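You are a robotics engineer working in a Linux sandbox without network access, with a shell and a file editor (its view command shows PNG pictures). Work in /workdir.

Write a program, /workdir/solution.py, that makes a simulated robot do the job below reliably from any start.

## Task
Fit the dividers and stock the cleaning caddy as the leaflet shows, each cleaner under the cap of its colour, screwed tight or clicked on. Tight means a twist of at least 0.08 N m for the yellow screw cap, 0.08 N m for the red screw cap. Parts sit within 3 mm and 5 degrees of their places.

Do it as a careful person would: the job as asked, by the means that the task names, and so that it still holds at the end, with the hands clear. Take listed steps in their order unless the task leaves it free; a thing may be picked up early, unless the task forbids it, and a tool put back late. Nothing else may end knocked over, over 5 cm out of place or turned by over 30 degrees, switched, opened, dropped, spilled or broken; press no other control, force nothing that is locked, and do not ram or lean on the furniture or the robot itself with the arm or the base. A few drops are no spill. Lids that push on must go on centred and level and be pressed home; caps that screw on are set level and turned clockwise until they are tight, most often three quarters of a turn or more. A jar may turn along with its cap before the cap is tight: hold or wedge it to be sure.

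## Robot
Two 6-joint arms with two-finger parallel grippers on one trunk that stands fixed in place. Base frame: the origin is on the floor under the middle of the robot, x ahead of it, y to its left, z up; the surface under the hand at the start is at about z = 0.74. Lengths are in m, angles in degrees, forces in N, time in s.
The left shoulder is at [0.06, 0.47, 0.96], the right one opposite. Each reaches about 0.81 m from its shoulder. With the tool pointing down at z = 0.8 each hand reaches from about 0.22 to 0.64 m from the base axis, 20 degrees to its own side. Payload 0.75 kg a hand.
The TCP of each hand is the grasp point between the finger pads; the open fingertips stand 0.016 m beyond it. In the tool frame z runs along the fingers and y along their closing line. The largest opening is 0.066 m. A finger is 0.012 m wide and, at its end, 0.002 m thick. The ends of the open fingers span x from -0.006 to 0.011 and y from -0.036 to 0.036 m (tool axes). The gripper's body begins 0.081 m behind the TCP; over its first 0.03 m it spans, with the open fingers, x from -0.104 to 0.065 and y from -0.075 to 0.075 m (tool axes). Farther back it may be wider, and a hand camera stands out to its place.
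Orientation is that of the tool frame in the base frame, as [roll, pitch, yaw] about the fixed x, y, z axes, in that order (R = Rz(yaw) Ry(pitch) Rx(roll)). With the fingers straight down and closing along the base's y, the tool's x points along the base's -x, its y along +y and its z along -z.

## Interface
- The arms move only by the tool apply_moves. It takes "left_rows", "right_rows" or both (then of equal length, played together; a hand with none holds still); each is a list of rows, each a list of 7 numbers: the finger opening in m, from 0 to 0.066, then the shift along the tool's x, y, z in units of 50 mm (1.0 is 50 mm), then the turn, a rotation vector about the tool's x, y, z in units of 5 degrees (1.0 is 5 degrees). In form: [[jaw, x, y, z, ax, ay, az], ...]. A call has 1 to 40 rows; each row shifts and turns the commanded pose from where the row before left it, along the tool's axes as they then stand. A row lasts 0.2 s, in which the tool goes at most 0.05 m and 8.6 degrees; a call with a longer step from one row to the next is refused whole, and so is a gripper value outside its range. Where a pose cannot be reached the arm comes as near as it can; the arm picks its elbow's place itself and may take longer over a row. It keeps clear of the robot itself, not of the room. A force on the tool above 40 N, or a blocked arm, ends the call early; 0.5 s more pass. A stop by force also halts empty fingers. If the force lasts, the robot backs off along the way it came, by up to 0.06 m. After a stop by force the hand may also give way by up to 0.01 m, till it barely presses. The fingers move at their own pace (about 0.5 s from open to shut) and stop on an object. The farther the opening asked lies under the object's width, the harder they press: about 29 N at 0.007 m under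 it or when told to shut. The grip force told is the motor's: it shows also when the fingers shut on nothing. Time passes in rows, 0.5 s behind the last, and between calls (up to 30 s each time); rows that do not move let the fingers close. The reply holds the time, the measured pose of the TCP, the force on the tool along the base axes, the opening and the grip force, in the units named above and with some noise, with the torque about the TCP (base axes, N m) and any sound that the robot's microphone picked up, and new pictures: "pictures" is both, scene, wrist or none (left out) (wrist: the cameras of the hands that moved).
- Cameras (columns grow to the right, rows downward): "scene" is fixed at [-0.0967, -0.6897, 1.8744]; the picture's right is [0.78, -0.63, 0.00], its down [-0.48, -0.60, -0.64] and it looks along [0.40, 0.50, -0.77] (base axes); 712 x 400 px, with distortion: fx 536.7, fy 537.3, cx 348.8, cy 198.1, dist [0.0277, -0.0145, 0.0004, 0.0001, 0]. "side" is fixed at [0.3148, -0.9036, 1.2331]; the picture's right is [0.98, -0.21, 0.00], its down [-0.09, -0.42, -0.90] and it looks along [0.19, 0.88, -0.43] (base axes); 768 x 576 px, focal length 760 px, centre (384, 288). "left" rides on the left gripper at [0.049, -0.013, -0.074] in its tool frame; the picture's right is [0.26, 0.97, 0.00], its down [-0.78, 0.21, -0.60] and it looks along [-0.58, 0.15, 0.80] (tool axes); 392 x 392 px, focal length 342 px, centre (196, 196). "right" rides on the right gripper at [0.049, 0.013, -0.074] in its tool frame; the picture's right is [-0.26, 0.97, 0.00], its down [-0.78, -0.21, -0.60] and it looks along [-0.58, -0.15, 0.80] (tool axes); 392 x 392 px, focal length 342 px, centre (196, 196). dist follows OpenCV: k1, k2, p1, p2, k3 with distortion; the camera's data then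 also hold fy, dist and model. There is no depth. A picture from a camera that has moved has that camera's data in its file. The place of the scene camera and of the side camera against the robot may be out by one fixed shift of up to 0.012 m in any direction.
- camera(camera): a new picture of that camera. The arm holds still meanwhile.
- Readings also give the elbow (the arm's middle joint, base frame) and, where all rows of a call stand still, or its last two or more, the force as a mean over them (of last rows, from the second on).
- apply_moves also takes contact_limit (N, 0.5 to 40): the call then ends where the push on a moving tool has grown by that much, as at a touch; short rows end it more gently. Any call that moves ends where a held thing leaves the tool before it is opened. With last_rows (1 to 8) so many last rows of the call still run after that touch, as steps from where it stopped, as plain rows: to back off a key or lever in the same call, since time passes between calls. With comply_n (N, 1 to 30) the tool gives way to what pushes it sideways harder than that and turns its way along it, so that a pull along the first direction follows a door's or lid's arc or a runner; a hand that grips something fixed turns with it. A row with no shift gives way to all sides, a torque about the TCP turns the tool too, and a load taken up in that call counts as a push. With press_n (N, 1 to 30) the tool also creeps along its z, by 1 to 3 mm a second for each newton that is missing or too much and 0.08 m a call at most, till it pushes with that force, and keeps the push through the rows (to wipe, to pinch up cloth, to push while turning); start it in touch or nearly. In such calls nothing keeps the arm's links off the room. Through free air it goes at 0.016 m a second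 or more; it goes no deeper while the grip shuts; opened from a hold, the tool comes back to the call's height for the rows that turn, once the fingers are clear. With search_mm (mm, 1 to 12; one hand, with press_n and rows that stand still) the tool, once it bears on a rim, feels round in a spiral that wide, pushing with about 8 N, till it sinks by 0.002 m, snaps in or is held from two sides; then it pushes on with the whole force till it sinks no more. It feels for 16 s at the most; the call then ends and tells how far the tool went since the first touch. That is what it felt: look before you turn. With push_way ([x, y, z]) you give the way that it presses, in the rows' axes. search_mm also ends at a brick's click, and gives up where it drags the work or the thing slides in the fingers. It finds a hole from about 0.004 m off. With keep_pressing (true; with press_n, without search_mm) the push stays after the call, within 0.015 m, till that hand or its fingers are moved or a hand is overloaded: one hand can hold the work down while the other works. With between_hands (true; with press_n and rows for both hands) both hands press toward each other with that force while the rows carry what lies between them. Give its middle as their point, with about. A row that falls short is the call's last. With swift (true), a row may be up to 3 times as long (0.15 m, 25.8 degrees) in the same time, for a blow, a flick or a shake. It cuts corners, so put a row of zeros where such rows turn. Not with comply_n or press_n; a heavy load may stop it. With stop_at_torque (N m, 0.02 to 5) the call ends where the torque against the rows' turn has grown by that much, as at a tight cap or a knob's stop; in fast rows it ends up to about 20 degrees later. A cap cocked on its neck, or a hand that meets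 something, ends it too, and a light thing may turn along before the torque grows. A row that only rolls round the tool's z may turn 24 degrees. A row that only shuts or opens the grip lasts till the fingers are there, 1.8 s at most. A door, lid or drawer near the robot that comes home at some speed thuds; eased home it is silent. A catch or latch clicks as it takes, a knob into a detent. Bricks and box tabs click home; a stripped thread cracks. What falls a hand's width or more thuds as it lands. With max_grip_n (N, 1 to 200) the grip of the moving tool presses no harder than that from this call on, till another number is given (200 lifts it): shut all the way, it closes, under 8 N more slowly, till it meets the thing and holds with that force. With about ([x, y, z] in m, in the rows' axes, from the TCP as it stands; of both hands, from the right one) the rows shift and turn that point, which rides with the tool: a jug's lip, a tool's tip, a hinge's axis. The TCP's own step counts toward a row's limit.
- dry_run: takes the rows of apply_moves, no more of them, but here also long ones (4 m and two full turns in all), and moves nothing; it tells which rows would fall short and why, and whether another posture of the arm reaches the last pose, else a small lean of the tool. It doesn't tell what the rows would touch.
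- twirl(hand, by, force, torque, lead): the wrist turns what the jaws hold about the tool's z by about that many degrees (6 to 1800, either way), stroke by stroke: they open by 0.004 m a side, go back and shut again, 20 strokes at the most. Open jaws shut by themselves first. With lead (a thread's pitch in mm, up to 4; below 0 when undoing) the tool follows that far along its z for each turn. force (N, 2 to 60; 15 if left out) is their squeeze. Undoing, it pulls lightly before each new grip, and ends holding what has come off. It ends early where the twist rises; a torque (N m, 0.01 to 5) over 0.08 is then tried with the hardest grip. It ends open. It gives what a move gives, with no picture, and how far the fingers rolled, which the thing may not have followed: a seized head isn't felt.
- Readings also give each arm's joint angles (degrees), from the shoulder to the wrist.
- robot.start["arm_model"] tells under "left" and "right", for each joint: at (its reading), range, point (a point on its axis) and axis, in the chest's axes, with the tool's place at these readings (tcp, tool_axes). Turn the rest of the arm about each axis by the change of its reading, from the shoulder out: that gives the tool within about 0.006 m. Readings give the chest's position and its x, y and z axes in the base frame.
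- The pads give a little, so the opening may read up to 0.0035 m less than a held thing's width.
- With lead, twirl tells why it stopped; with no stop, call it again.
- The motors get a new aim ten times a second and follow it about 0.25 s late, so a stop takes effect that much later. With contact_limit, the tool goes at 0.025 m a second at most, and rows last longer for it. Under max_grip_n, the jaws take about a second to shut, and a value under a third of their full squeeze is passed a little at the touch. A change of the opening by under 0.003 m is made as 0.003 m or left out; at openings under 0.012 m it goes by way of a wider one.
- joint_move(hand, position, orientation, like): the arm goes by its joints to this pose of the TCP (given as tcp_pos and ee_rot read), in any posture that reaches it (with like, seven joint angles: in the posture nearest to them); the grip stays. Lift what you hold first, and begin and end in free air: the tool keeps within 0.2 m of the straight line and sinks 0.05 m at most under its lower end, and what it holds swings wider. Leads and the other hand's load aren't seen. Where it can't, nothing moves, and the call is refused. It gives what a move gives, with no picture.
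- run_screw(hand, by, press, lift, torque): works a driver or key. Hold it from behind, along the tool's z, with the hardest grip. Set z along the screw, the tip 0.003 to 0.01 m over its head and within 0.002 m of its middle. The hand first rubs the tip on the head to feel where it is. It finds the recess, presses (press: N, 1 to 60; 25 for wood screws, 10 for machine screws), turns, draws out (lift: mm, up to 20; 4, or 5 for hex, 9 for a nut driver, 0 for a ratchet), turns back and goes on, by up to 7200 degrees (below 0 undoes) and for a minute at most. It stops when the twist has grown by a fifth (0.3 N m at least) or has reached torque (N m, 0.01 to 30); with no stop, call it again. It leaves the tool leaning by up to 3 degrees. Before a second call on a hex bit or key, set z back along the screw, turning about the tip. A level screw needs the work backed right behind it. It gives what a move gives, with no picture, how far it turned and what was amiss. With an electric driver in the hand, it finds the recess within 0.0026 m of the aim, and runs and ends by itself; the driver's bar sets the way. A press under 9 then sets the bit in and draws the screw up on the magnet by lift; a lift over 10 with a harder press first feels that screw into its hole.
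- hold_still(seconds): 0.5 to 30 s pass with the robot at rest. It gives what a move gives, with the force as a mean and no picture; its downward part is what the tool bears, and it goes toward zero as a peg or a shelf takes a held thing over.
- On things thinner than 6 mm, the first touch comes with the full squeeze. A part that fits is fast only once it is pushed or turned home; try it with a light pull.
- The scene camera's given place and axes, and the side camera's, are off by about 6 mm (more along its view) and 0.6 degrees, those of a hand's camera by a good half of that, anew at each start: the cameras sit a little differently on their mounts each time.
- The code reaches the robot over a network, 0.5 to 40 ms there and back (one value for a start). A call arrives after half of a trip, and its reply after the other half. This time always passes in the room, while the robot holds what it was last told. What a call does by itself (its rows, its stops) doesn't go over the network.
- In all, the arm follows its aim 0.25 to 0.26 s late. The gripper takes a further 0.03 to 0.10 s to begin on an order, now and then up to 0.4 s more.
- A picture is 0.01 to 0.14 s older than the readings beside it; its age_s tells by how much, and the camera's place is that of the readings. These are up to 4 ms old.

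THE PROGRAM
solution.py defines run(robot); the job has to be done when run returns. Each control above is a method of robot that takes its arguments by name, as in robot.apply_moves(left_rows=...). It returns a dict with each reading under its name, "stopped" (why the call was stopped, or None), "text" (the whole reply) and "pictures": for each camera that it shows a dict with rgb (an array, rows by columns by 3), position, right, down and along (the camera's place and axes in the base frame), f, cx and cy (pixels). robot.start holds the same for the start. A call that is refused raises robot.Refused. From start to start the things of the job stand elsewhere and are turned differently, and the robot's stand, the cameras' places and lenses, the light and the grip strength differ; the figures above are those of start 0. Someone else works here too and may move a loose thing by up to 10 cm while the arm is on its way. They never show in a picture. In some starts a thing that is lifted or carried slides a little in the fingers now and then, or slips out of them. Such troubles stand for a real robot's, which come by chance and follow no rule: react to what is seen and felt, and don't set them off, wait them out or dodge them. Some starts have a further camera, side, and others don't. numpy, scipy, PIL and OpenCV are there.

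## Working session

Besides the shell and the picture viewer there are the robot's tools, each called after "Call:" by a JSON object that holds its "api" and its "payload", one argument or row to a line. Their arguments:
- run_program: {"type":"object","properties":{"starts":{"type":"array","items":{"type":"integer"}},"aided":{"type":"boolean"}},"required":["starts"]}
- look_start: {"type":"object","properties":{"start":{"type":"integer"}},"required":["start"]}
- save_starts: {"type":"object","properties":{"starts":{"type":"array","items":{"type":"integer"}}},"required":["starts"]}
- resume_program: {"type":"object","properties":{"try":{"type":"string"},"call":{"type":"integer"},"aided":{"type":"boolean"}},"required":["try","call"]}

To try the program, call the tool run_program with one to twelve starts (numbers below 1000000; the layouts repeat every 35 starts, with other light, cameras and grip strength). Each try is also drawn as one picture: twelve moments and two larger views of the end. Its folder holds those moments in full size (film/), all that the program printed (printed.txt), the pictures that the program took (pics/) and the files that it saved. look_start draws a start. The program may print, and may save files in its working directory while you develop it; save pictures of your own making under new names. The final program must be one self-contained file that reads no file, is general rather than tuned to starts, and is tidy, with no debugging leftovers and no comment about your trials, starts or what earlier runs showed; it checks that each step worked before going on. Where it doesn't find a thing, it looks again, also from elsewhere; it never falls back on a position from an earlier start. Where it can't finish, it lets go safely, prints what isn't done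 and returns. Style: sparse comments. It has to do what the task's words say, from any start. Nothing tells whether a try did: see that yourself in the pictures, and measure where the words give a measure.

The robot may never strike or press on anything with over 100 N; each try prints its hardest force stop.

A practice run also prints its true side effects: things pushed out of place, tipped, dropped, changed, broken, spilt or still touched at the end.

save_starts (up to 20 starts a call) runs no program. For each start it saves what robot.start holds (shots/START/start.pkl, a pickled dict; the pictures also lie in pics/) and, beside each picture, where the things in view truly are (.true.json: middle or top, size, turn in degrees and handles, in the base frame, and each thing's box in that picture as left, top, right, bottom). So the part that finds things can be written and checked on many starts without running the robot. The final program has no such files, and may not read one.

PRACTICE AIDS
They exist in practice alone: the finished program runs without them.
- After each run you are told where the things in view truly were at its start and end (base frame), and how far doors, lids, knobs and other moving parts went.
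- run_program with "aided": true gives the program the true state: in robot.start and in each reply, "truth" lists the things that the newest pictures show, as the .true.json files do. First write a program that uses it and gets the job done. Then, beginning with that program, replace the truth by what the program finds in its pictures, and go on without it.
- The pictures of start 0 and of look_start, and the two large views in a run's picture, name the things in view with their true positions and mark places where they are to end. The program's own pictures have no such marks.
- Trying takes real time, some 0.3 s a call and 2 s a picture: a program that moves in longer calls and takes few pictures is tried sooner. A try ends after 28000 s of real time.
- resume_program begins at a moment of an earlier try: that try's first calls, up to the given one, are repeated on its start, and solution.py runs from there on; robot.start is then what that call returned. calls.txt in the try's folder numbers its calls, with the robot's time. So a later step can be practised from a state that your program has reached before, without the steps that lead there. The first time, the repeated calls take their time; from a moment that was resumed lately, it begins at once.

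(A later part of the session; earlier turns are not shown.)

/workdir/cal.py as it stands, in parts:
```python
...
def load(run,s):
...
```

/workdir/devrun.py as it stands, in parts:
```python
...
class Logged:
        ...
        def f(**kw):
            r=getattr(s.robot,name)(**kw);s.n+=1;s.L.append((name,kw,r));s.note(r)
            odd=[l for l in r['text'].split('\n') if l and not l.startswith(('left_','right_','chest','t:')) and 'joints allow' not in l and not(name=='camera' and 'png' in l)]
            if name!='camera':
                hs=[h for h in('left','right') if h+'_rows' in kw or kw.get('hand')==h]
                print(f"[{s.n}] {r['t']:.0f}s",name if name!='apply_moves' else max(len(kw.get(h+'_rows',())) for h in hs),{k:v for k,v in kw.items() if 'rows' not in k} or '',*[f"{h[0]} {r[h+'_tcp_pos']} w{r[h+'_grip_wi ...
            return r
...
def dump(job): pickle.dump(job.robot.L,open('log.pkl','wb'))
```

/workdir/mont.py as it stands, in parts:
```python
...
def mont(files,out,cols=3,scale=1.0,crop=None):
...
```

```bash
cd /workdir && cat src/g_body.py src/h_search.py
```

```text
FAST, STEADY, SLOW = 0.04, 0.025, 0.008
OPEN = 0.066


class Trouble(Exception):
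    pass


def raised(T, dz):
    return frame(T[:3, 3] + UP * dz, T[:3, :3])


@lru_cache(maxsize=None)
def skin(solid, pitch=0.009):
    """Points spread over a solid's surface."""
    corners, points = solid.verts, []
    for a, b, c in corners[ConvexHull(corners).simplices]:
        n = int(max(norm(a - b), norm(b - c), norm(c - a)) / pitch) + 1
        points += [a + (b - a) * i / n + (c - a) * j / n for i in range(n + 1) for j in range(n + 1 - i)]
    points = np.vstack([corners, points])
    return points[np.unique(np.rint(points / pitch * 1.5), axis=0, return_index=True)[1]]


@lru_cache(maxsize=None)
def hand_skin(jaw):
    return np.vstack([skin(s) for s in finger_shapes(jaw, False)] + [skin(s, 0.02) for s in GRIPPER])


class Body(Scene):
    """Moving and looking."""

    def __init__(self, robot):
        super().__init__(robot.start)
        self.robot = robot

    def call(self, control, **arguments):
        reply = getattr(self.robot, control)(**arguments)
        for arm in self.arms:
            arm.sense(reply)
        return reply

    def shoot(self, arm):
        pic = Picture(self.robot.camera(camera=arm.name)["pictures"][arm.name])
        arm.took(pic)
        return pic

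    def look(self, arm, first=()):
        pic = self.shoot(arm)
        first = list(first)
        return self.observe(arm, pic, first + [thing for thing in self.known() if thing not in first])

    def bones(self, arm, T):
        """Balls that cover the forearm and hand: their centres and radii."""
        q = arm.joints(T, -4 * DEG)
        points = arm.chain(arm.q if q is None else q)[1]
        balls = np.array([(0, 0, 0, 25), (0, 25, -30, 35), (0, -25, -30, 35), (0, 45, -90, 42), (0, -45, -90, 42),
                          (42, 0, -90, 30), (-45, 0, -130, 40), (-90, 0, -125, 38), (0, 0, -150, 45)]) * MM
        fore = np.c_[np.linspace(points[2], points[3], 6), np.full(6, 0.05)]
        return np.vstack([np.c_[carry(T, balls[:, :3]), balls[:, 3]], fore])

    def other(self, arm):
        return self.left if arm is self.right else self.right

    def apart(self, arm, T, other_at=None):
        other = self.other(arm)
        a, b = self.bones(arm, T), self.bones(other, other.where() if other_at is None else other_at)
        return (np.linalg.norm(a[:, None, :3] - b[:, :3], axis=2) - a[:, 3:] - b[:, 3]).min()

    def room(self, points, skip=(), placed=None, least=0.04):
        """How near the points come to any thing; placed gives things other poses than their present ones."""
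        for thing in self.known():
            if thing in skip:
                continue
            near = carry(inv((placed or {}).get(thing, thing.where())), points)
            near = near[np.linalg.norm(near - thing.middle, axis=1) < thing.radius + least]
            for solid in thing.solids if len(near) else ():
                least = min(least, (near @ solid.planes[:, :3].T + solid.planes[:, 3]).max(1).min())
        return least

    def load_of(self, arm):
        return [thing for thing in self.known() if arm.held and arm.held in (thing, thing.parent)]

    def clearance(self, arm, T):
        """Room around the hand and its load in free travel; trays are allowed for by height alone."""
        points, load = [hand_skin(round(arm.jaw if arm.held is None else arm.width, 3))], self.load_of(arm)
        for thing in load:
            points += [carry(inv(arm.where()) @ thing.where(), skin(solid, 0.015)) for solid in thing.solids]
        points = carry(T, np.vstack(points))
        return min(self.room(points, load), points[:, 2].min() - TABLE - 0.015)

    def route(self, arm, goals, pace):
        """Tool poses along straight lines through the goals, and their joints; None if out of range."""
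        poses, path, T, q = [], [], arm.where(), arm.q
        for goal in goals:
            end = arm.joints(goal, -3 * DEG)
            if end is None:
                return None
            rough = arm.side * (end[0] - q[0] - end[5] + q[5])
            change = goal[:3, :3] @ T[:3, :3].T
            turn = rough + wrap(heading(change) - rough)
            rest, shift = rotvec(about(2, -turn) @ change), goal[:3, 3] - T[:3, 3]
            n = int(max(norm(shift), np.hypot(turn, norm(rest)) / 3.5) / pace) + 1
            for f in np.arange(1, n + 1) / n:
                poses.append(frame(T[:3, 3] + f * shift, about(2, f * turn) @ rot(f * rest) @ T[:3, :3]))
                path.append(arm.joints(poses[-1], -5 * DEG))
                if path[-1] is None:
                    return None
            T, q = goal, end
        return poses, path

    def play(self, paths, free=True, **options):
        """Lead the arms along their joint paths; returns why that ended early, if it did."""
        before = {arm: arm.q for arm in paths}
        rows = {arm: arm.rows(path) for arm, path in paths.items()}
        count = max(map(len, rows.values()))
        for first in range(0, count, 40):
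            part = {arm.name + "_rows": np.array(own + [[arm.jaw] + [0] * 6] * (count - len(own)))[first:first + 40].tolist()
                    for arm, own in rows.items()}
            reply = self.call("apply_moves", **part, **options)
            stopped = reply["stopped"] or ("out of reach" if "out of reach" in reply["text"] else None)
            if stopped:
                for arm in paths:
                    arm.aim = arm.read
                return stopped
        for arm in paths if free else ():
            arm.learn(before[arm])
        return None

    def move(self, arm, *goals, pace=STEADY, free=True):
        route = self.route(arm, goals, pace)
        stopped = self.play({arm: route[1]}, free) if route else "out of range"
        if stopped:
            raise Trouble(f"the {arm.name} hand stopped: {stopped}")

    def settle(self, arm, goal, point=(0, 0, 0), within=0.9 * MM, tries=4):
        """Correct until the point, given in the tool, stands over its place."""
        for _ in range(tries):
            miss = carry(goal, point) - carry(arm.where(), point)
            if norm(miss[:2]) < within and abs(miss[2]) < 3 * MM:
                return
            self.move(arm, goal, pace=SLOW)

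    def drawn_in(self, arm, T):
        """The pose itself if it is in reach, else the nearest such pose toward the shoulder."""
        inward = (arm.shoulder - T[:3, 3]) * (1, 1, 0)
        for step in np.arange(0, 0.16, 0.01):
            near = frame(T[:3, 3] + step * inward / norm(inward), T[:3, :3])
            if arm.joints(near) is not None:
                return near
        return T

    def way_to(self, arm, goal, pace):
        """A joint path to the goal over everything in between."""
        here, best = arm.where(), None
        wanted = min(0.018, self.clearance(arm, here) - MM, self.clearance(arm, goal) - MM)
        for rise in (None, 0, 0.02, 0.04, 0.07, 0.1, 0.14):
            level = max(here[2, 3], goal[2, 3]) + (rise or 0)
            vias = [self.drawn_in(arm, raised(T, level - T[2, 3])) for T in (here, goal) if level > T[2, 3] + MM]
            route = self.route(arm, ([] if rise is None else vias) + [goal], pace)
            if route:
                spare = min(self.clearance(arm, T) - (0.018 if min(norm((T - end)[:2, 3]) for end in (here, goal)) > 0.03
                                                       else wanted) for T in route[0])
                if spare >= 0:
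                    return route[1]
                if best is None or spare > best[0] + 2 * MM:
                    best = spare, route[1]
        if best is None:
            raise Trouble(f"the {arm.name} hand has no way to go")
        return best[1]

    def travel(self, goals):
        stopped = self.play({arm: self.way_to(arm, goal, STEADY if arm.held else FAST) for arm, goal in goals.items()})
        if stopped:
            raise Trouble(f"stopped on the way: {stopped}")

    def jaws(self, arm, opening, **options):
        arm.jaw = float(np.clip(opening, 0, OPEN))
        return self.call("apply_moves", **{arm.name + "_rows": [[arm.jaw, 0, 0, 0, 0, 0, 0]]}, **options)

    def vantage(self, arm, target, yaw, lean, distance, other_at=()):
        """A pose, as near as may be to the wished one, whose camera has the target in the middle."""
        options = product(range(-60, 61, 15), range(-30, 41, 10), (1, 0.85, 1.15, 1.3, 1.5, 0.7))
        for turn, tip, scale in sorted(options, key=lambda o: abs(o[0]) + abs(o[1]) + 90 * abs(o[2] - 1)):
            R = pointing(yaw + turn * DEG, lean + tip * DEG)
            T = frame(target - R @ carry(arm.camera.pose, UP * distance * scale), R)
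            if (arm.joints(T, 6 * DEG) is not None and T[2, 3] > TABLE + 0.08 and self.clearance(arm, T) > 0.03
                    and all(self.apart(arm, T, at) > 0.035 for at in other_at)):
                return T
        raise Trouble(f"the {arm.name} camera has no place to look from")

    @staticmethod
    def bearing(arm, point):
        return np.arctan2(*(point - arm.shoulder)[1::-1])

    def home(self, arm):
        return frame((0.3, -0.33 * arm.side, 1.0), pointing(arm.side * 25 * DEG))
SURVEY = {"left": ((0.54, 0.13, 0), (0.47, 0.27, -10), (0.45, 0.08, 15), (0.63, 0.15, -40)),
          "right": ((0.55, -0.38, 0), (0.56, -0.35, 35), (0.52, -0.13, 0), (0.52, -0.1, -35))}


class Search(Body):
    """Finding the things."""

    def __init__(self, robot):
        super().__init__(robot)
        self.label_known = False

    def overview(self, arm, x, y, turn=0, distance=0.38):
        target = np.array([x, y, TABLE + 0.03])
        return self.vantage(arm, target, self.bearing(arm, target) + turn * DEG, -8 * DEG, distance)

    def study(self, arm, pic, wanted):
        shares = self.observe(arm, pic, self.known())
        for thing in wanted:
            if shares.get(thing, 0) < GOOD_FIT and self.find(arm, pic, thing):
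                shares[thing] = 1.0
        return shares

    def calibrate(self, arm, shots):
        """The fingers show where the camera sits on the hand; the picture that agrees best with the rest is used."""
        fits = []
        for pic in shots:
            arm.took(pic)
            fits.append(self.fit_fingers(arm, pic))
        fits = [fit for fit in fits if fit[2] and fit[2].share > 0.6]
        if fits:
            self.belief.fuse(*min(fits, key=lambda a: sum(norm((a[2].step - b[2].step)[:3]) for b in fits)))

    def survey(self):
        """Look over the table. The pictures are gone through twice, as the first pass finds the wrists' errors."""
        shots = {arm: [] for arm in self.arms}
        for arm in self.arms:
            arm.jaw = OPEN
        for k in range(4):
            self.travel({arm: self.overview(arm, *SURVEY[arm.name][k]) for arm in self.arms})
            for arm in self.arms:
                shots[arm].append(self.shoot(arm))
        for arm in self.arms:
            self.calibrate(arm, shots[arm])
        prior = self.belief.P.copy()
        for _ in range(2):
            self.belief.P, self.label_known = prior.copy(), False
            for thing in self.things:
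                thing.pose = None
            for arm in self.arms:
                arm.errors[[0, *range(6, 18)]] = 0
            for k in range(4):
                for arm in self.arms:
                    arm.took(shots[arm][k])
                for arm in self.arms:
                    self.study(arm, shots[arm][k], [thing for thing in self.things[::-1] if thing.pose is None])
                    self.read_label(arm, shots[arm][k])

    def read_label(self, arm, pic):
        side = self.label_side(arm, pic) if self.caddy.pose is not None and not self.label_known else 0
        if side:
            self.label_known = True
            self.caddy.pose = self.caddy.pose @ standing(0, 0, 0, (side < 0) * np.pi)

    def seek(self, arm, thing):
        """Look for a thing around its last known place, then all over the table."""
        spots = [] if thing.pose is None else [(*thing.centre()[:2], turn) for turn in (0, 40, -40)]
        tries = [(arm, spot) for spot in spots + list(SURVEY[arm.name])]
        tries += [(each, (x, -y * each.side, turn)) for each in (arm, self.other(arm))
                  for x, y, turn in product((0.55, 0.33), (0.1, 0.28, 0.45), (-25, 25))]
        for each, spot in tries:
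            if each.held:
                continue
            try:
                self.travel({each: self.overview(each, *spot)})
            except Trouble:
                continue
            if self.study(each, self.shoot(each), [thing]).get(thing, 0) > GOOD_FIT:
                return
        raise Trouble(f"the {thing.name} cannot be found")

    def find_label(self):
        arm = self.right
        for k in range(6):
            if self.label_known:
                return
            T = self.caddy.where()
            facing = heading(T) + np.pi / 2
            facing = wrap(facing - self.bearing(arm, T[:3, 3]), np.pi) + self.bearing(arm, T[:3, 3]) + (k % 2) * np.pi
            eye = arm if k < 4 else self.left
            try:
                self.travel({eye: self.vantage(eye, self.caddy.centre(), wrap(facing), 0, 0.28 + 0.04 * (k // 2))})
            except Trouble:
                continue
            pic = self.shoot(eye)
            self.study(eye, pic, [self.caddy])
            self.read_label(eye, pic)
        if not self.label_known:
            raise Trouble("the caddy's label cannot be seen")
```

```bash
cd /workdir && cat src/i_handle.py src/j_job.py; echo ------; cat devrun.py x1.py lib.py build.py
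```

```text
PAD = np.array([2.5, 0, 6]) * MM
BENCH = standing(0.295, 0.03, TABLE, -np.pi / 2)
Grip = namedtuple("Grip", "cost tool point width opening")


def gripping(cost, point, R, width, opening):
    point = np.array(point, float)
    return Grip(cost, frame(point - R @ PAD, R), point, width, opening)


class Handling(Search):
    """Choosing grips, and picking things up and setting them down."""

    def grips(self, arm, thing):
        """Ways to take a thing, as tool poses in the thing's frame."""
        if thing is self.caddy:
            for side, x, yaw, lean, roll in product((1, -1), (0, 12, -12), (0, 180), range(-10, 41, 10), (0, 5, -5, 10, -10)):
                yield gripping(abs(x) + abs(lean) + 5 * abs(roll), np.array([x, side * 67.7, 49]) * MM,
                               pointing(yaw * DEG, lean * DEG, roll * DEG), 3 * MM, 0.03)
        elif thing.kind == "divider":
            spots = (0, 18, 55, 70, 82) if thing is self.dividers[0] else (18, 32, 45)
            for x, side, yaw, lean, roll in product(spots, (1, -1), (0, 180), range(0, 41, 10), range(-36, 37, 3)):
                yield gripping(0.12 * x + 0.3 * lean + 2 * abs(roll), np.array([side * x, 0, 47]) * MM,
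                               pointing(yaw * DEG, lean * DEG, roll * DEG), 3 * MM, 0.02)
        else:
            base = heading(thing.where())
            height = {"bottle": 74 * MM, "shaker": 74 * MM, "can": 88 * MM}.get(thing.kind, max(12.5 * MM, 0.66 * thing.height))
            yaws = base + np.arange(4) * np.pi / 2 if thing.kind == "bottle" else np.radians(np.arange(-180, 180, 15))
            leans = (0,) if thing.height > 0.018 > thing.half[0] else range(0, 36, 5)
            for yaw, lean, roll in product(yaws, leans, (0,) if thing.kind == "cap" else (0, 3, -3)):
                cost = lean + 6 * abs(roll) + 0.2 * abs(wrap(yaw - self.bearing(arm, thing.centre()))) / DEG
                width = 2 * thing.half[0]
                yield gripping(cost, UP * height, pointing(yaw - base, lean * DEG, roll * DEG), width, min(OPEN, width + 0.018))

    def hand_room(self, T, jaw, thing, placed=None):
        return self.room(carry(T, hand_skin(round(jaw, 3))), [thing], placed)

    def squared(self, thing, tool, point):
        """The tool's pose on the thing once the fingers have squeezed it square."""
        across = tool[:3, 1] * (1, 1, 0)
        if thing.kind in ("caddy", "divider", "bottle"):
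            across = np.rint(across / np.abs(across).max() * 0.7)
        turn = np.cross(tool[:3, 1], across / norm(across))
        R = rot(turn * np.arcsin(norm(turn)) / max(norm(turn), 1e-9)) @ tool[:3, :3]
        return frame(point - R @ (carry(inv(tool), point) * (1, 0, 1)), R)

    def choose(self, arm, thing, places, lift, rise, shun=()):
        """The easiest grip that has room and reach both where the thing stands and at one of its places."""
        T, options = thing.where(), []
        for grip in sorted(self.grips(arm, thing), key=lambda grip: grip.cost):
            if options and grip.cost > min(option[0] for option in options):
                break
            tool = T @ grip.tool
            if arm.joints(tool, 3 * DEG) is None or arm.joints(raised(tool, lift)) is None:
                continue
            spare = self.hand_room(tool, grip.opening, thing)
            held = self.squared(thing, grip.tool, grip.point)
            for extra, place in places if spare > MM else ():
                tool = place @ held
                if arm.joints(tool, 4 * DEG) is not None and arm.joints(raised(tool, rise), 2 * DEG) is not None:
                    room = min(spare, self.hand_room(tool, min(OPEN, grip.width + 0.01), thing))
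                    again = sum(norm(rotvec(grip.tool[:3, :3].T @ R)) < 0.4 for R in shun)
                    if room > MM or thing.kind == "divider":
                        room = spare if thing.kind == "divider" else room
                        options.append((grip.cost + extra + 4 * max(0, 7 - room / MM) + 25 * again, grip, place))
        if not options:
            raise Trouble(f"no grip on the {thing.name} is in reach")
        return min(options, key=lambda option: option[0])[1:]

    def pick(self, arm, thing, grip, lift):
        hover = thing.height - grip.point[2] + 0.03
        arm.jaw = OPEN
        self.travel({arm: self.drawn_in(arm, raised(thing.where() @ grip.tool, hover))})
        if self.look(arm, [thing]).get(thing, 0) < GOOD_FIT:
            raise Trouble(f"the {thing.name} is not where it was")
        arm.jaw = grip.opening
        tool = thing.where() @ grip.tool
        self.move(arm, raised(tool, hover - 0.014), pace=SLOW)
        self.settle(arm, raised(tool, hover - 0.016), within=1.5 * MM, tries=2)
        self.move(arm, tool, pace=SLOW)
        self.settle(arm, tool, within=1.5 * MM, tries=2)
        self.jaws(arm, 0)
        if not grip.width - 5 * MM < arm.width < grip.width + 6 * MM or arm.width < MM:
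            raise Trouble(f"the fingers missed the {thing.name}")
        thing.hand_to(arm)
        thing.pose, arm.held = inv(self.squared(thing, inv(thing.pose), grip.point)), thing
        thing.loosen(spread(1.5, 1.5, 2, 1.5))
        self.move(arm, raised(arm.where(), lift), pace=0.015)

    def holding(self, arm, pose):
        """The tool's pose that puts its load at this pose."""
        return pose @ inv(arm.held.pose)

    def release(self, arm, parent, opening):
        thing, arm.held = arm.held, None
        thing.hand_to(parent)
        self.jaws(arm, opening)
        return thing

    def stand(self, thing, z, sigmas):
        thing.put(standing(*thing.pose[:2, 3], z, heading(thing.pose)), sigmas, thing.parent)

    def post(self, arm, target, others):
        """Where the free hand watches the other one's work from."""
        return self.vantage(arm, target, self.bearing(arm, target) - arm.side * 10 * DEG, 25 * DEG, 0.25, others)
class Job(Handling):
    def fetch_caddy(self):
        arm, caddy = self.right, self.caddy
        self.travel({self.left: self.home(self.left)})
        turn = wrap(heading(BENCH) - heading(caddy.where()))
        places = [(200 * share, standing(*BENCH[:3, 3], heading(BENCH) - share * turn)) for share in (0, 0.3, 0.6, 1)]
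        grip, place = self.choose(arm, caddy, places, 0.03, 0.03)
        self.pick(arm, caddy, grip, 0.03)
        self.look(arm, [caddy])
        middle = standing(*place[:2, 3], TABLE + 0.03, heading(caddy.where()))
        self.move(arm, self.drawn_in(arm, self.holding(arm, middle)), self.holding(arm, raised(place, 0.03)))
        self.look(arm, [caddy])
        self.move(arm, self.holding(arm, raised(place, 0.008)), pace=SLOW)
        self.move(arm, self.holding(arm, raised(place, -0.003)), pace=0.005, free=False)
        self.release(arm, None, 0.03)
        self.stand(caddy, TABLE, spread(3, 0.2, 0.1, 2))
        self.move(arm, raised(arm.where(), 0.05))

    def slot(self, divider):
        if divider is self.dividers[0]:
            return [standing(0, 0, CADDY_FLOOR, yaw) for yaw in (0, np.pi)]
        side = 1 if divider is self.dividers[1] else -1
        return [standing(side * CELL[0] / 2, 0, CADDY_FLOOR, yaw) for yaw in (np.pi / 2, -np.pi / 2)]

    def fit_divider(self, divider):
        arm, eye, caddy = self.left, self.right, self.caddy
        grip, place = self.choose(arm, divider, [(0, caddy.where() @ slot) for slot in self.slot(divider)], 0.04, 0.075)
        slot = inv(caddy.where()) @ place
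        print('grip',grip.point/MM,grip.cost,Rotation.from_matrix((divider.where()@grip.tool)[:3,:3]).as_euler('xyz',degrees=True))
        held = place @ self.squared(divider, grip.tool, grip.point)
        self.travel({eye: self.post(eye, place[:3, 3] + UP * 0.06, [held, raised(held, 0.08)])})
        self.look(eye, [caddy])
        self.pick(arm, divider, grip, 0.04)
        self.look(arm, [divider])

        def over(height):
            return self.holding(arm, caddy.where() @ raised(slot, height))
        self.travel({arm: over(0.078)})
        for height in (0.069, 0.063):
            for each in (arm, eye):
                self.look(each, [caddy, divider])
            print('   off',gap(caddy.where()@slot,divider.where())/U)
            self.move(arm, over(height), pace=SLOW)
            self.settle(arm, over(height), divider.pose[:3, 3])
        for height in (0.045, 0.02, 0.0):
            self.move(arm, over(height), pace=0.005, free=False)
            caddy.loosen(spread(1, 0, 0, 0.5))
            divider.loosen(spread(0.5, 0.5, 1, 1))
            for each in (arm, eye):
                self.look(each, [caddy, divider])
            print('   off',gap(caddy.where()@slot,divider.where())/U)
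        self.release(arm, caddy, 0.016)
        divider.loosen(spread(1, 3, 1, 0.5))
        self.move(arm, raised(arm.where(), 0.05))
        self.jaws(arm, OPEN)
        for each in (arm, eye):
            self.look(each, [caddy, divider])
        print('   off',gap(caddy.where()@slot,divider.where())/U)
------
import pickle,time,os,sys
from PIL import Image,ImageDraw
np.set_printoptions(suppress=True,linewidth=200,formatter={'float':lambda x:'%6.2f'%x})
U=np.repeat([MM,DEG],3)
_src=open('/workdir/lib.py').read();exec(_src[_src.index('def tname'):])
class Logged:
    def __init__(s,robot,n=0): s.robot=robot;s.start=robot.start;s.Refused=robot.Refused;s.n=n;s.L=[('start',{},robot.start)];s.last=robot.start;s.truth={};s.note(robot.start)
    def note(s,r):
        s.last=r
    def __getattr__(s,name):
        def f(**kw):
            r=getattr(s.robot,name)(**kw);s.n+=1;s.L.append((name,kw,r));s.note(r)
            odd=[l for l in r['text'].split('\n') if l and not l.startswith(('left_','right_','chest','t:')) and 'joints allow' not in l and not(name=='camera' and 'png' in l)]
            if name!='camera':
                hs=[h for h in('left','right') if h+'_rows' in kw or kw.get('hand')==h]
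                print(f"[{s.n}] {r['t']:.0f}s",name if name!='apply_moves' else max(len(kw.get(h+'_rows',())) for h in hs),{k:v for k,v in kw.items() if 'rows' not in k} or '',*[f"{h[0]} {r[h+'_tcp_pos']} w{r[h+'_grip_width']} g{r[h+'_grasp_force']} F{r[h+'_contact_force']}" for h in hs],r['stopped'] or '',odd or '')
            return r
        return f
def instrument(cls):
    obs,mv=cls.observe,cls.move
    def observe(s,arm,pic,things):
        sh=obs(s,arm,pic,things);print(f'   [{s.robot.n}] {arm.name} sees',' '.join(f"{t.name.replace(' ','_')[:10]}:{v:.2f}" for t,v in sh.items()))
        if SAVE:
            im=overlay(s,arm,pic,1.25);ImageDraw.Draw(im).text((3,3),f'{s.robot.n} {arm.name}',fill=(255,0,0));os.makedirs('ov',exist_ok=True);im.save(f'ov/{s.robot.n:03d}{arm.name[0]}.jpg',quality=90)
        return sh
    def move(s,arm,*goals,**kw):
        mv(s,arm,*goals,**kw);print('        miss',gap(goals[-1],arm.where())/U)
    cls.observe,cls.move=observe,move
SAVE=True
def checkpoint(job,tag):
    r=job.robot;job.robot=None;pickle.dump((r.n,job),open(f'ck_{tag}.pkl','wb'));job.robot=r;print('=== checkpoint',tag,'call',r.n)
def dump(job): pickle.dump(job.robot.L,open('log.pkl','wb'))
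def run(robot):
    instrument(Job);job=Job(Logged(robot))
    try:
        out=sys.stdout;sys.stdout=open('quiet.txt','w');job.survey()
        for t in job.things:
            if t.pose is None: job.seek(job.left if t.kind in('cap','divider') else job.right,t)
        job.find_label();sys.stdout=out
        job.fetch_caddy();checkpoint(job,'caddy')
        for d in job.dividers: job.fit_divider(d);checkpoint(job,d.name.replace(' ',''))
    finally: dump(job)
import glob,pickle,time,sys
for _f in sorted(glob.glob('/workdir/src/*.py')): exec(compile(open(_f).read(),_f,'exec'))
import truth as TR
from PIL import Image
from mont import mont
np.set_printoptions(suppress=True,linewidth=200,formatter={'float':lambda x:'%6.2f'%x})
U=np.repeat([MM,DEG],3)
def tname(n):
    w=n.split()
    if n=='cleaning caddy': return 'caddy'
    if w[-1] in('cap','lid'): return w[0]+' cap'
    return n
def true_pose(things,thing):
    c=[t for t in things if thing.name.startswith(tname(t['name']))]
    if not c: return None
    t=min(c,key=lambda t:np.linalg.norm(np.array(t['centre'])-thing.centre()))
    return t
def errs(sc,things):
    for th in sc.known():
        t=true_pose(things,th)
        if t is None: continue
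        per={'caddy':np.pi,'divider':np.pi,'bottle':np.pi/2}.get(th.kind)
        print('   %-16s'%th.name,(th.centre()-t['centre'])/MM,'%5.1f'%(wrap(heading(th.where())-t['yaw']*DEG,per)/DEG if per else 0),'sd',np.sqrt(np.diag(sc.belief.P)[th.slots])/U)
def overlay(sc,arm,pic,scale=1.5,things=None):
    im=cv2.resize(pic.rgb,None,fx=scale,fy=scale,interpolation=cv2.INTER_CUBIC);C=arm.camera.where()
    arm.fingers.solids=finger_shapes(round(arm.width,4),True)
    for th in (things or sc.known())+[arm.fingers]:
        if th.pose is None: continue
        o=Outline(pic,th,inv(C)@th.where(),sc.pieces(C,th))
        if len(o.uv)==0: continue
        off,w=o.search(pic,3);good=((abs(off)<1.1)&(w>.08)).any(1)
        for uv,g in zip(o.uv,good): cv2.circle(im,tuple(int(x) for x in ((uv+.5)*scale-.5)*8),8,(255,0,255) if g else (0,255,255),-1,8,3)
    return Image.fromarray(im)
class Replay:
    def __init__(s,L): s.L=L;s.start=L[0][2];s.n=0
    def __getattr__(s,name):
        def f(**kw):
            s.n+=1;assert s.L[s.n][0]==name,(s.n,name,s.L[s.n][0]);return s.L[s.n][2]
        return f
def truth_of(L):
    T={}
    for _,_,r in L:
        for t in r.get('truth',()): T[(t['name'],round(t['centre'][0],2) if t['name']=='short divider' else 0)]=t
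    return list(T.values())
import glob,sys
def source(files=None):
    return '\n\n'.join(open(f).read().rstrip()+'\n' for f in sorted(glob.glob('/workdir/src/*.py')))
if __name__=='__main__':
    s=source()
    for extra in sys.argv[1:]: s+='\n\n'+open(extra).read()
    open('/workdir/solution.py','w').write(s);compile(s,'solution.py','exec');print(len(s.split('\n')),'lines')
```

```bash
cd /workdir && python3 - <<'E'
s=open('devrun.py').read()
a=s.index('def checkpoint');b=s.index('def dump')
s=s[:a]+'''class _P(pickle.Pickler):
    def persistent_id(s,o):
        if isinstance(o,type) and globals().get(o.__name__) is o and o.__module__==_P.__module__: return o.__name__
        if isinstance(o,Logged): return 'None'
class _U(pickle.Unpickler):
    def persistent_load(s,n): return globals().get(n)
def checkpoint(job,tag):
    _P(open(f'ck_{tag}.pkl','wb')).dump((job.robot.n,job));print('=== checkpoint',tag,'call',job.robot.n)
def restore(robot,path):
    n,job=_U(open('/workdir/runs/'+path,'rb')).load();job.robot=Logged(robot,n);return job
'''+s[b:]
open('devrun.py','w').write(s)
E
python3 build.py devrun.py x1.py; cat mont.py; cat runs/010_start1/printed.txt | tail -40; head -5 runs/010_start1/calls.txt
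```

```text
1364 lines
import sys
from PIL import Image, ImageDraw
def mont(files,out,cols=3,scale=1.0,crop=None):
    ims=[f if isinstance(f,Image.Image) else Image.open(f).convert('RGB') for f in files]
    if crop: ims=[i.crop(crop) for i in ims]
    ims=[i.resize((int(i.width*scale),int(i.height*scale)),Image.BICUBIC) for i in ims]
    w=max(i.width for i in ims);h=max(i.height for i in ims)
    W=Image.new('RGB',(w*min(cols,len(ims)),h*((len(ims)+cols-1)//cols)))
    for k,(i,f) in enumerate(zip(ims,files)):
        if isinstance(f,str): ImageDraw.Draw(i).text((3,3),f.split('/')[-1],fill=(255,0,255))
        W.paste(i,(w*(k%cols),h*(k//cols)))
    W.save(out)
if __name__=='__main__':
    import glob
    d=sys.argv[1];cols=int(sys.argv[2]);sc=float(sys.argv[3])
    fs=[f for a in sys.argv[4:] for f in sorted(glob.glob(f'{d}/pics/{a}*.png'))]
    mont(fs,'v/m.png',cols,sc)
        miss [ -0.91   0.43  -2.81   0.12   0.04   0.16]
[19] 20s 4  r [0.5894, -0.1929, 0.7945] w0.03 g0.1 F[0.6, 1.3, 1.4]  
        miss [ -0.34   0.70  -1.05  -0.01   0.22   0.07]
[20] 21s 1  r [0.5893, -0.1934, 0.7926] w0.0028 g20.6 F[-5.6, -3.0, 1.8]  
[21] 22s 3  r [0.5876, -0.1941, 0.8151] w0.0028 g20.8 F[1.0, 0.3, -5.6]  
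        miss [ -1.60  -0.76  -7.67  -0.27   0.65  -0.14]
   [22] right sees 
[23] 30s 35  r [0.2253, 0.0206, 0.8278] w0.0028 g20.9 F[-2.5, -7.1, -3.2]  
        miss [  1.16  -0.65   2.61   0.03  -0.61   0.32]
   [24] right sees 
[25] 31s 4  r [0.2245, 0.0203, 0.8019] w0.0028 g21.4 F[0.2, 0.6, -1.6]  
        miss [  0.30  -1.01  -1.21   0.04  -0.29  -0.13]
[26] 32s 2  r [0.2249, 0.0244, 0.7969] w0.0028 g21.0 F[-2.2, -7.9, 2.8]  
        miss [  0.72   3.15   4.86   0.55  -0.11  -0.27]
[27] 34s 1  r [0.2252, 0.0243, 0.7969] w0.0297 g0.0 F[0.0, 0.5, 0.0]  
[28] 35s 3  r [0.2258, 0.0256, 0.8502] w0.0297 g0.0 F[0.4, 0.3, -1.7]  
        miss [  0.74   1.43   3.14   0.29  -0.13  -0.33]
Traceback (most recent call last):
  File "solution.py", line 1353, in run
    job.fetch_caddy();checkpoint(job,'caddy')
                      ~~~~~~~~~~^^^^^^^^^^^^^
  File "solution.py", line 1342, in checkpoint
    r=job.robot;job.robot=None;pickle.dump((r.n,job),open(f'ck_{tag}.pkl','wb'));job.robot=r;print('=== checkpoint',tag,'call',r.n)
                               ~~~~~~~~~~~^^^^^^^^^^^^^^^^^^^^^^^^^^^^^^^^^^^^^^
_pickle.PicklingError: Can't pickle <class '<run_path>.Job'>: import of module '<run_path>' failed

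During handling of the above exception, another exception occurred:

Traceback (most recent call last):
  File "solution.py", line 1355, in run
    finally: dump(job)
             ~~~~^^^^^
  File "solution.py", line 1343, in dump
    def dump(job): pickle.dump(job.robot.L,open('log.pkl','wb'))
                               ^^^^^^^^^^^
AttributeError: 'NoneType' object has no attribute 'L'
1 1.9 s apply_moves
2 1.9 s camera
3 1.9 s camera
4 3.4 s apply_moves
5 3.5 s camera
```

View /workdir/start0/pics/000_side.png

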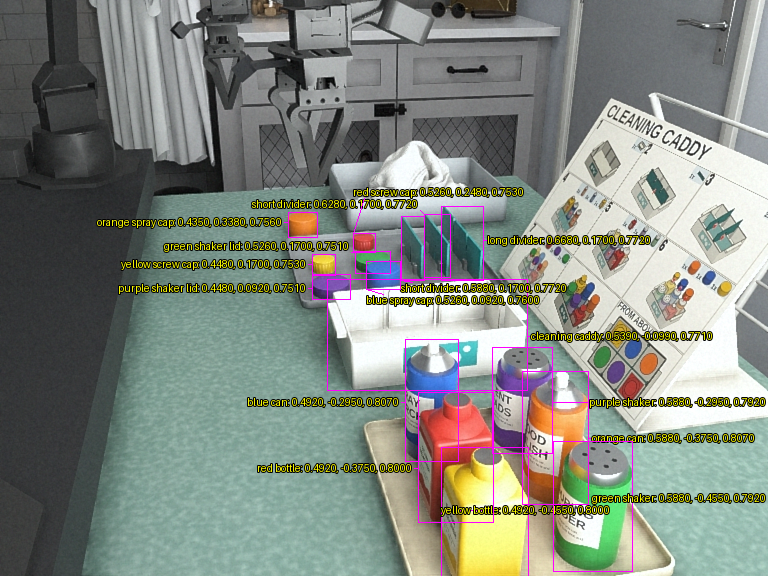

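Call:
{"api": "run_program", "payload": {
  "starts": [1],
  "aided": true
}}

```text
start 1: the program crashed; ended at 108 s after 107 calls; force stops 0; side effects: none; picture: runs/011_start1/film.png
truly, at the start (base frame, m): cleaning caddy middle [0.561, -0.128, 0.771], turned 16.0 degrees; long divider middle [0.668, 0.17, 0.772], turned -90.0 degrees; short divider middle [0.628, 0.17, 0.772], turned -90.0 degrees; short divider middle [0.588, 0.17, 0.772], turned -90.0 degrees; yellow bottle middle [0.492, -0.455, 0.8], turned -90.0 degrees; blue can middle [0.492, -0.295, 0.807], turned -90.0 degrees; orange can middle [0.588, -0.375, 0.807], turned -90.0 degrees; green shaker middle [0.588, -0.455, 0.792], turned -90.0 degrees; purple shaker middle [0.588, -0.295, 0.792], turned -90.0 degrees; red bottle middle [0.492, -0.375, 0.8], turned -90.0 degrees; yellow screw cap middle [0.448, 0.17, 0.753], turned -90.0 degrees; blue spray cap middle [0.526, 0.092, 0.76], turned -90.0 degrees; orange spray cap middle [0.448, 0.248, 0.76], turned -90.0 degrees; green shaker lid middle [0.526, 0.17, 0.751], turned -90.0 degrees; purple shaker lid middle [0.448, 0.092, 0.751], turned -90.0 degrees; red screw cap middle [0.526, 0.248, 0.753], turned -90.0 degrees
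truly, at the end (base frame, m): cleaning caddy middle [0.292, 0.035, 0.771], turned -90.0 degrees; long divider middle [0.292, 0.035, 0.772], turned -90.0 degrees; short divider middle [0.632, 0.17, 0.772], turned -91.0 degrees; short divider middle [0.291, 0.001, 0.772], turned 180.0 degrees; yellow bottle middle [0.492, -0.455, 0.8], turned -90.0 degrees; blue can middle [0.492, -0.295, 0.807], turned -90.0 degrees; orange can middle [0.588, -0.375, 0.807], turned -90.0 degrees; green shaker middle [0.588, -0.455, 0.792], turned -90.0 degrees; purple shaker middle [0.588, -0.295, 0.792], turned -90.0 degrees; red bottle middle [0.492, -0.375, 0.8], turned -90.0 degrees; yellow screw cap middle [0.45, 0.171, 0.753], turned -91.0 degrees; blue spray cap middle [0.526, 0.093, 0.76], turned -91.0 degrees; orange spray cap middle [0.451, 0.249, 0.76], turned -91.0 degrees; green shaker lid middle [0.528, 0.171, 0.751], turned -91.0 degrees; purple shaker lid middle [0.45, 0.094, 0.751], turned -91.0 degrees; red screw cap middle [0.528, 0.248, 0.753], turned -90.0 degrees
.22   0.20  -0.09  -0.04  -0.16]
   [91] left sees short_divi:0.98 long_divid:0.95
   [92] right sees caddy:0.60 short_divi:0.94 long_divid:0.39 orange_cap:1.00 red_cap:1.00
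   off [ -1.04   0.31  45.50  -0.04  -0.14  -0.12]
[93] 98s 6  l [0.3252, 0.0005, 0.8183] w0.002 g21.5 F[0.6, -0.5, 1.9]  
        miss [ -1.12   0.06   0.38  -0.06  -0.19  -0.17]
   [94] left sees short_divi:1.00 long_divid:0.97
   [95] right sees caddy:0.59 short_divi:1.00 long_divid:0.68 orange_cap:1.00
   off [ -0.98   0.41  20.13   0.08   0.54  -0.08]
[96] 100s 4  l [0.3258, 0.001, 0.7989] w0.002 g20.6 F[0.8, -0.3, 1.4]  
        miss [  0.01   0.47   0.53   0.01  -0.14   0.07]
   [97] left sees short_divi:0.82 long_divid:0.96
   [98] right sees caddy:0.65 short_divi:0.87 long_divid:0.57 orange_cap:1.00
   off [  0.10   1.03   0.33   0.01  -0.42   0.13]
[99] 101s 1  l [0.3253, 0.0016, 0.7964] w0.016 g0.1 F[-1.2, 0.3, 0.6]  
[100] 102s 3  l [0.325, 0.0005, 0.8488] w0.016 g0.0 F[0.0, -0.3, -2.3]  
        miss [  0.44  -0.98   2.38  -0.34  -0.26   0.14]
[101] 103s 1  l [0.3244, -0.0017, 0.8514] w0.0661 g0.0 F[2.3, -4.9, -1.6]  
   [102] left sees caddy:1.00 short_divi:0.79 long_divid:0.92 blue_cap:1.00 green_cap:1.00 purple_cap:1.00
   [103] right sees caddy:0.70 short_divi:0.86 long_divid:0.59 short_divi:0.86 orange_cap:1.00 green_cap:1.00
   off [ -0.11   0.51   1.17   1.78   0.13   0.02]
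=== checkpoint shortdivider1 call 103
grip [ 45.00   0.00  47.00] 20.4 [177.58  29.75  89.00]
[104] 105s 2  r [0.1944, -0.0383, 0.8756] w0.0297 g0.0 F[-1.4, -3.7, 0.8]  
   [105] right sees caddy:0.60 long_divid:0.46 short_divi:0.83 orange_cap:1.00 red_cap:1.00
[106] 108s 12  l [0.6346, 0.2188, 0.8338] w0.0661 g0.1 F[-7.3, 1.3, 0.9]  
   [107] left sees short_divi:0.15 blue_can:0.54 purple_sha:0.55
Traceback (most recent call last):
  File "solution.py", line 1362, in run
    for d in job.dividers: job.fit_divider(d);checkpoint(job,d.name.replace(' ',''))
                           ~~~~~~~~~~~~~~~^^^
  File "solution.py", line 1284, in fit_divider
    self.pick(arm, divider, grip, 0.04)
    ~~~~~~~~~^^^^^^^^^^^^^^^^^^^^^^^^^^
  File "solution.py", line 1219, in pick
    raise Trouble(f"the {thing.name} is not where it was")
<run_path>.Trouble: the short divider 2 is not where it was
```

```bash
cd /workdir && cut -c1-190 runs/011_start1/printed.txt | sed -n '18,110p'
```

```text
   [24] right sees 
[25] 32s 4  r [0.2244, 0.0231, 0.8064] w0.0028 g21.1 F[0.2, -0.1, -0.7]  
        miss [ -0.25  -0.49   0.22   0.24  -0.07  -0.39]
[26] 33s 3  r [0.2256, 0.027, 0.8026] w0.0028 g20.9 F[-2.6, -4.6, 13.0]  
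        miss [  0.99   3.52   7.50   0.53  -0.27  -0.25]
[27] 36s 1  r [0.2259, 0.0269, 0.8026] w0.0297 g0.0 F[-0.6, -0.1, 0.0]  
[28] 37s 3  r [0.2265, 0.0271, 0.8544] w0.0297 g0.1 F[0.1, 0.3, -2.2]  
        miss [  0.44   0.32   1.55   0.29  -0.12  -0.20]
=== checkpoint caddy call 28
grip [ 82.00   0.00  47.00] 39.84 [166.90  19.50  86.59]
[29] 41s 19  r [0.1952, -0.0694, 0.8803] w0.0297 g0.1 F[0.5, 3.7, -1.0]  
   [30] right sees caddy:0.68 orange_cap:1.00 green_cap:1.00 red_cap:1.00
[31] 44s 11  l [0.6655, 0.2467, 0.8292] w0.0661 g0.1 F[-6.8, 2.2, -0.6]  
   [32] left sees long_divid:0.48 short_divi:0.51 purple_sha:0.64
[33] 45s 2  l [0.6657, 0.2482, 0.8173] w0.0196 g0.1 F[0.8, 0.5, 0.6]  
        miss [ -2.62  -2.70  -4.54  -0.18   0.69  -0.32]
[34] 46s 1  l [0.6666, 0.2509, 0.814] w0.0196 g0.1 F[4.7, -2.2, -2.3]  
        miss [ -1.77   0.03  -5.83   0.00   0.57   0.01]
[35] 47s 1  l [0.6703, 0.2512, 0.8234] w0.0196 g0.1 F[3.8, -0.4, -2.0]  
        miss [  1.91   0.36   3.59   0.08  -0.21  -0.14]
[36] 48s 4  l [0.6685, 0.2497, 0.7974] w0.0196 g0.0 F[0.2, -0.7, 0.6]  
        miss [  0.06  -1.07   0.50  -0.12  -0.18  -0.05]
[37] 49s 1  l [0.6679, 0.2489, 0.7969] w0.0031 g21.4 F[4.9, -1.1, 6.7]  
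[38] 50s 3  l [0.6675, 0.2475, 0.8367] w0.002 g20.5 F[0.8, -0.5, -2.7]  
        miss [ -0.37  -1.52  -0.16   0.20   0.17  -0.48]
   [39] left sees long_divid:0.78 short_divi:0.30
[40] 55s 19  l [0.2889, 0.1229, 0.877] w0.002 g21.2 F[1.6, -2.7, -1.0]  
   [41] left sees caddy:0.95 long_divid:0.46
   [42] right sees caddy:0.65 long_divid:0.80
   off [ -1.71   7.24  75.00   2.85  -0.96  -0.51]
[43] 56s 2  l [0.2907, 0.1212, 0.8664] w0.002 g20.8 F[0.1, 0.1, 0.9]  
        miss [ -0.50   3.35  -0.74   0.42  -0.14  -0.11]
[44] 57s 1  l [0.2919, 0.1174, 0.8672] w0.002 g21.2 F[-2.2, 2.3, -1.0]  
        miss [  0.79  -0.43   0.08  -0.18  -0.09  -0.20]
   [45] left sees caddy:0.96 long_divid:0.73
   [46] right sees caddy:0.64 long_divid:0.97
   off [  1.89  -0.94  68.74   0.89  -1.24   0.28]
[47] 58s 1  l [0.2914, 0.1202, 0.8599] w0.002 g21.0 F[0.6, -0.9, 2.3]  
        miss [ -0.46   1.56  -0.56   0.19   0.02  -0.28]
[48] 59s 1  l [0.2933, 0.1163, 0.8629] w0.002 g21.1 F[-1.1, 1.3, 0.2]  
        miss [  1.55  -2.31   2.48  -0.31   0.06   0.43]
[49] 60s 1  l [0.2911, 0.1187, 0.8601] w0.002 g21.0 F[2.1, -2.2, -0.3]  
        miss [ -0.65   0.06  -0.29   0.00   0.13   0.00]
[50] 61s 4  l [0.2907, 0.1198, 0.8419] w0.002 g20.6 F[0.4, 0.0, 2.3]  
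        miss [ -0.93   1.17  -0.41  -0.20  -0.05  -0.19]
   [51] left sees caddy:0.70 long_divid:0.66
   [52] right sees caddy:0.63 long_divid:0.89 short_divi:1.00 red_cap:1.00
   off [ -1.74  -2.99  50.88  -4.29  -0.42  -0.98]
[53] 63s 5  l [0.2922, 0.1177, 0.8166] w0.002 g21.3 F[-2.2, 3.0, 0.4]  
        miss [  0.71  -1.09  -0.29  -0.26  -0.30  -0.32]
   [54] left sees caddy:0.59 long_divid:0.76
   [55] right sees caddy:0.61 long_divid:0.94 short_divi:1.00 orange_cap:1.00 green_cap:1.00 red_cap:1.00
   off [  0.72  -0.18  23.07  -1.95   0.37   0.95]
[56] 65s 5  l [0.2931, 0.1152, 0.7978] w0.002 g20.6 F[-2.2, 5.3, 6.1]  
        miss [  0.54  -0.52   1.60  -0.12  -0.12   0.19]
   [57] left sees caddy:0.72
   [58] right sees caddy:0.69 long_divid:0.98 green_cap:1.00 red_cap:1.00
   off [  0.46   0.68   2.14  -0.54  -0.29   0.05]
[59] 66s 1  l [0.2938, 0.1146, 0.7963] w0.016 g0.1 F[-1.5, 2.9, 1.5]  
[60] 67s 3  l [0.2947, 0.1134, 0.8491] w0.016 g0.0 F[-0.4, -0.2, -2.6]  
        miss [  1.54  -0.94   2.75  -0.43  -0.29  -0.00]
[61] 68s 1  l [0.2946, 0.1135, 0.8504] w0.0658 g0.0 F[-0.2, 1.0, -3.5]  
   [62] left sees caddy:0.85 long_divid:1.00 blue_can:0.81 red_bottle:0.96
   [63] right sees caddy:0.69 long_divid:0.88 orange_cap:1.00 green_cap:1.00 red_cap:1.00
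   off [ -2.89   3.63   5.43  -0.91  -3.34  -0.90]
=== checkpoint longdivider call 63
grip [ 32.00   0.00  47.00] 3.84 [-179.87   0.14 -89.18]
[64] 70s 1  r [0.1904, -0.1024, 0.8791] w0.0297 g0.0 F[1.5, 4.1, -1.2]  
   [65] right sees caddy:0.64 long_divid:0.94 short_divi:0.93 orange_cap:1.00 green_cap:1.00 red_cap:1.00
[66] 75s 23  l [0.5905, 0.2046, 0.834] w0.0658 g0.1 F[-8.5, 4.2, -0.8]  
   [67] left sees short_divi:0.86 short_divi:0.53 green_cap:0.77 red_cap:0.97
[68] 76s 2  l [0.5899, 0.2037, 0.8199] w0.0202 g0.1 F[1.7, -0.2, 0.9]  
        miss [ -1.52  -1.01  -3.22   0.03   0.53   0.27]
[69] 77s 1  l [0.5896, 0.2038, 0.8156] w0.0202 g0.1 F[7.7, -3.7, -0.7]  
        miss [ -1.82  -0.89  -5.50   0.03   0.43  -0.13]
[70] 78s 1  l [0.5907, 0.2037, 0.8221] w0.0202 g0.1 F[3.1, -0.8, -1.5]  
        miss [ -0.71  -1.00   1.03  -0.09   0.24   0.17]
[71] 79s 3  l [0.5913, 0.2034, 0.7991] w0.0202 g0.0 F[1.6, -0.3, 1.3]  
        miss [ -0.10  -1.21   1.00  -0.10   0.14  -0.15]
[72] 80s 1  l [0.5919, 0.2034, 0.7977] w0.002 g21.4 F[6.6, -2.7, 9.6]  
[73] 81s 3  l [0.5919, 0.2028, 0.8354] w0.002 g21.4 F[-0.3, -0.4, -2.6]  
        miss [  0.04  -0.72  -2.20  -0.22  -0.18   0.09]
   [74] left sees short_divi:1.00 short_divi:0.61 orange_cap:1.00 green_cap:0.88 red_cap:1.00
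[75] 86s 23  l [0.3202, 0.0021, 0.8764] w0.002 g20.7 F[0.7, -1.2, 0.9]  
   [76] left sees caddy:0.92 short_divi:0.89 long_divid:0.90
   [77] right sees caddy:0.62 short_divi:0.98 long_divid:0.96
   off [ -3.39   2.23  77.24  -0.34  -1.47  -1.12]
[78] 88s 2  l [0.3263, 0.0005, 0.8661] w0.002 g20.9 F[-3.1, 5.7, -1.0]  
        miss [  0.94   0.37  -1.24   0.57   0.08   0.19]
[79] 88s 1  l [0.3248, 0.0011, 0.8639] w0.002 g21.3 F[4.3, -7.6, -0.4]  
        miss [ -0.55   0.96  -3.43   0.39   0.39  -0.01]
[80] 89s 1  l [0.326, 0.0005, 0.8673] w0.002 g21.3 F[2.0, -5.2, -1.1]  
        miss [  0.71   0.39  -0.03  -0.15  -0.18   0.02]
```

View /workdir/runs/011_start1/film.png

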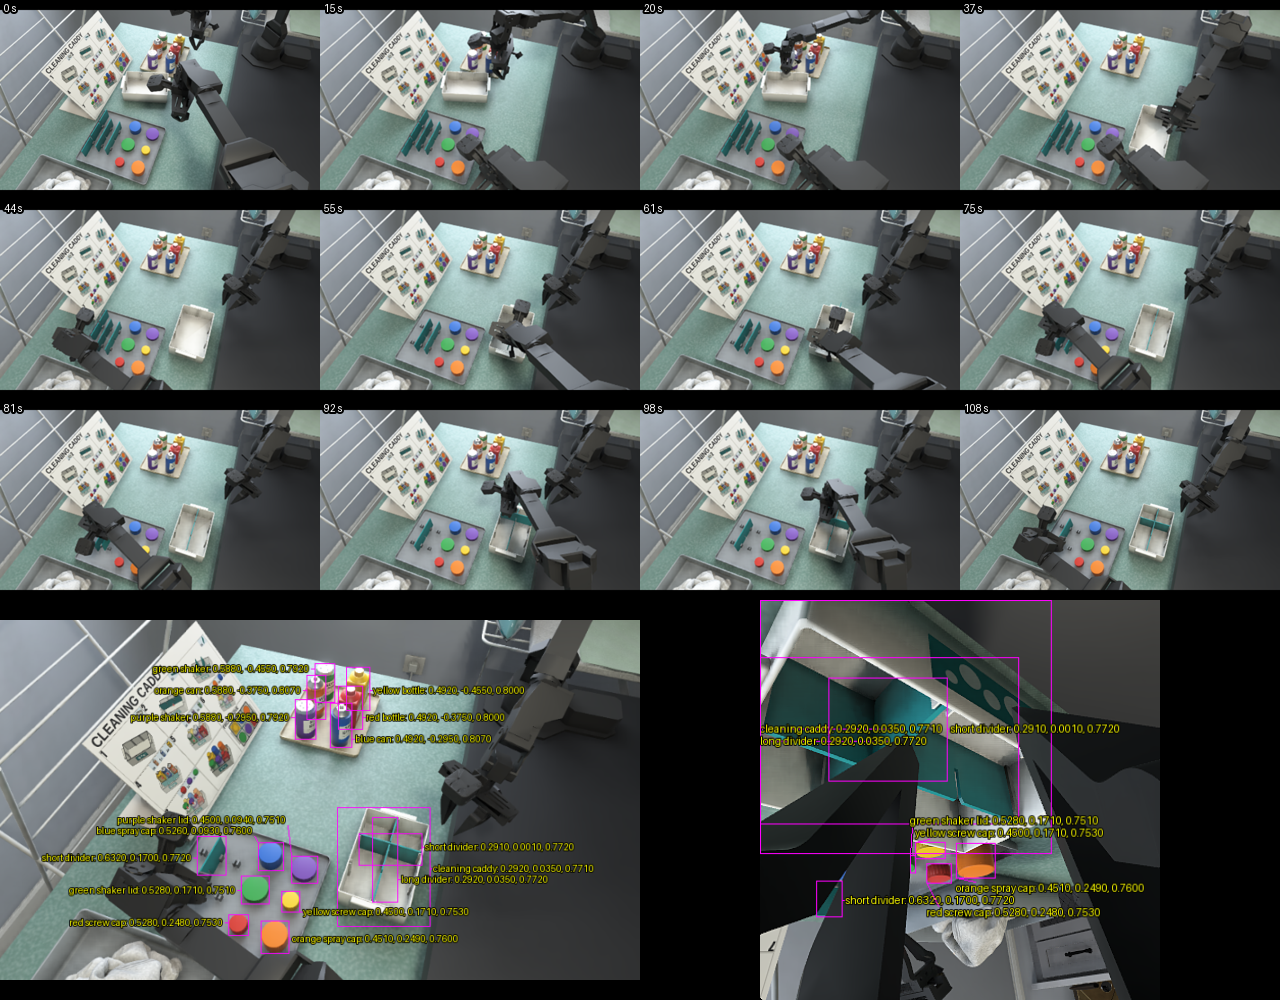

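```bash
cd /workdir && cat > ov.py <<'E'
import sys,glob
from mont import mont
d=glob.glob('runs/'+sys.argv[1]+'*')[0];cols=int(sys.argv[2]);sc=float(sys.argv[3])
fs=[]
for a in sys.argv[4:]:
    if '-' in a:
        lo,hi=map(int,a.split('-'));fs+=[f for f in sorted(glob.glob(d+'/ov/*.jpg')) if lo<=int(f.split('/')[-1][:3])<=hi]
    else: fs+=glob.glob(f'{d}/ov/{int(a):03d}*.jpg')
mont(fs,'v/m.png',cols,sc)
E
python3 ov.py 011 4 0.9 32 39 41 42 62 63 67 107
```

```text
(no output)
```

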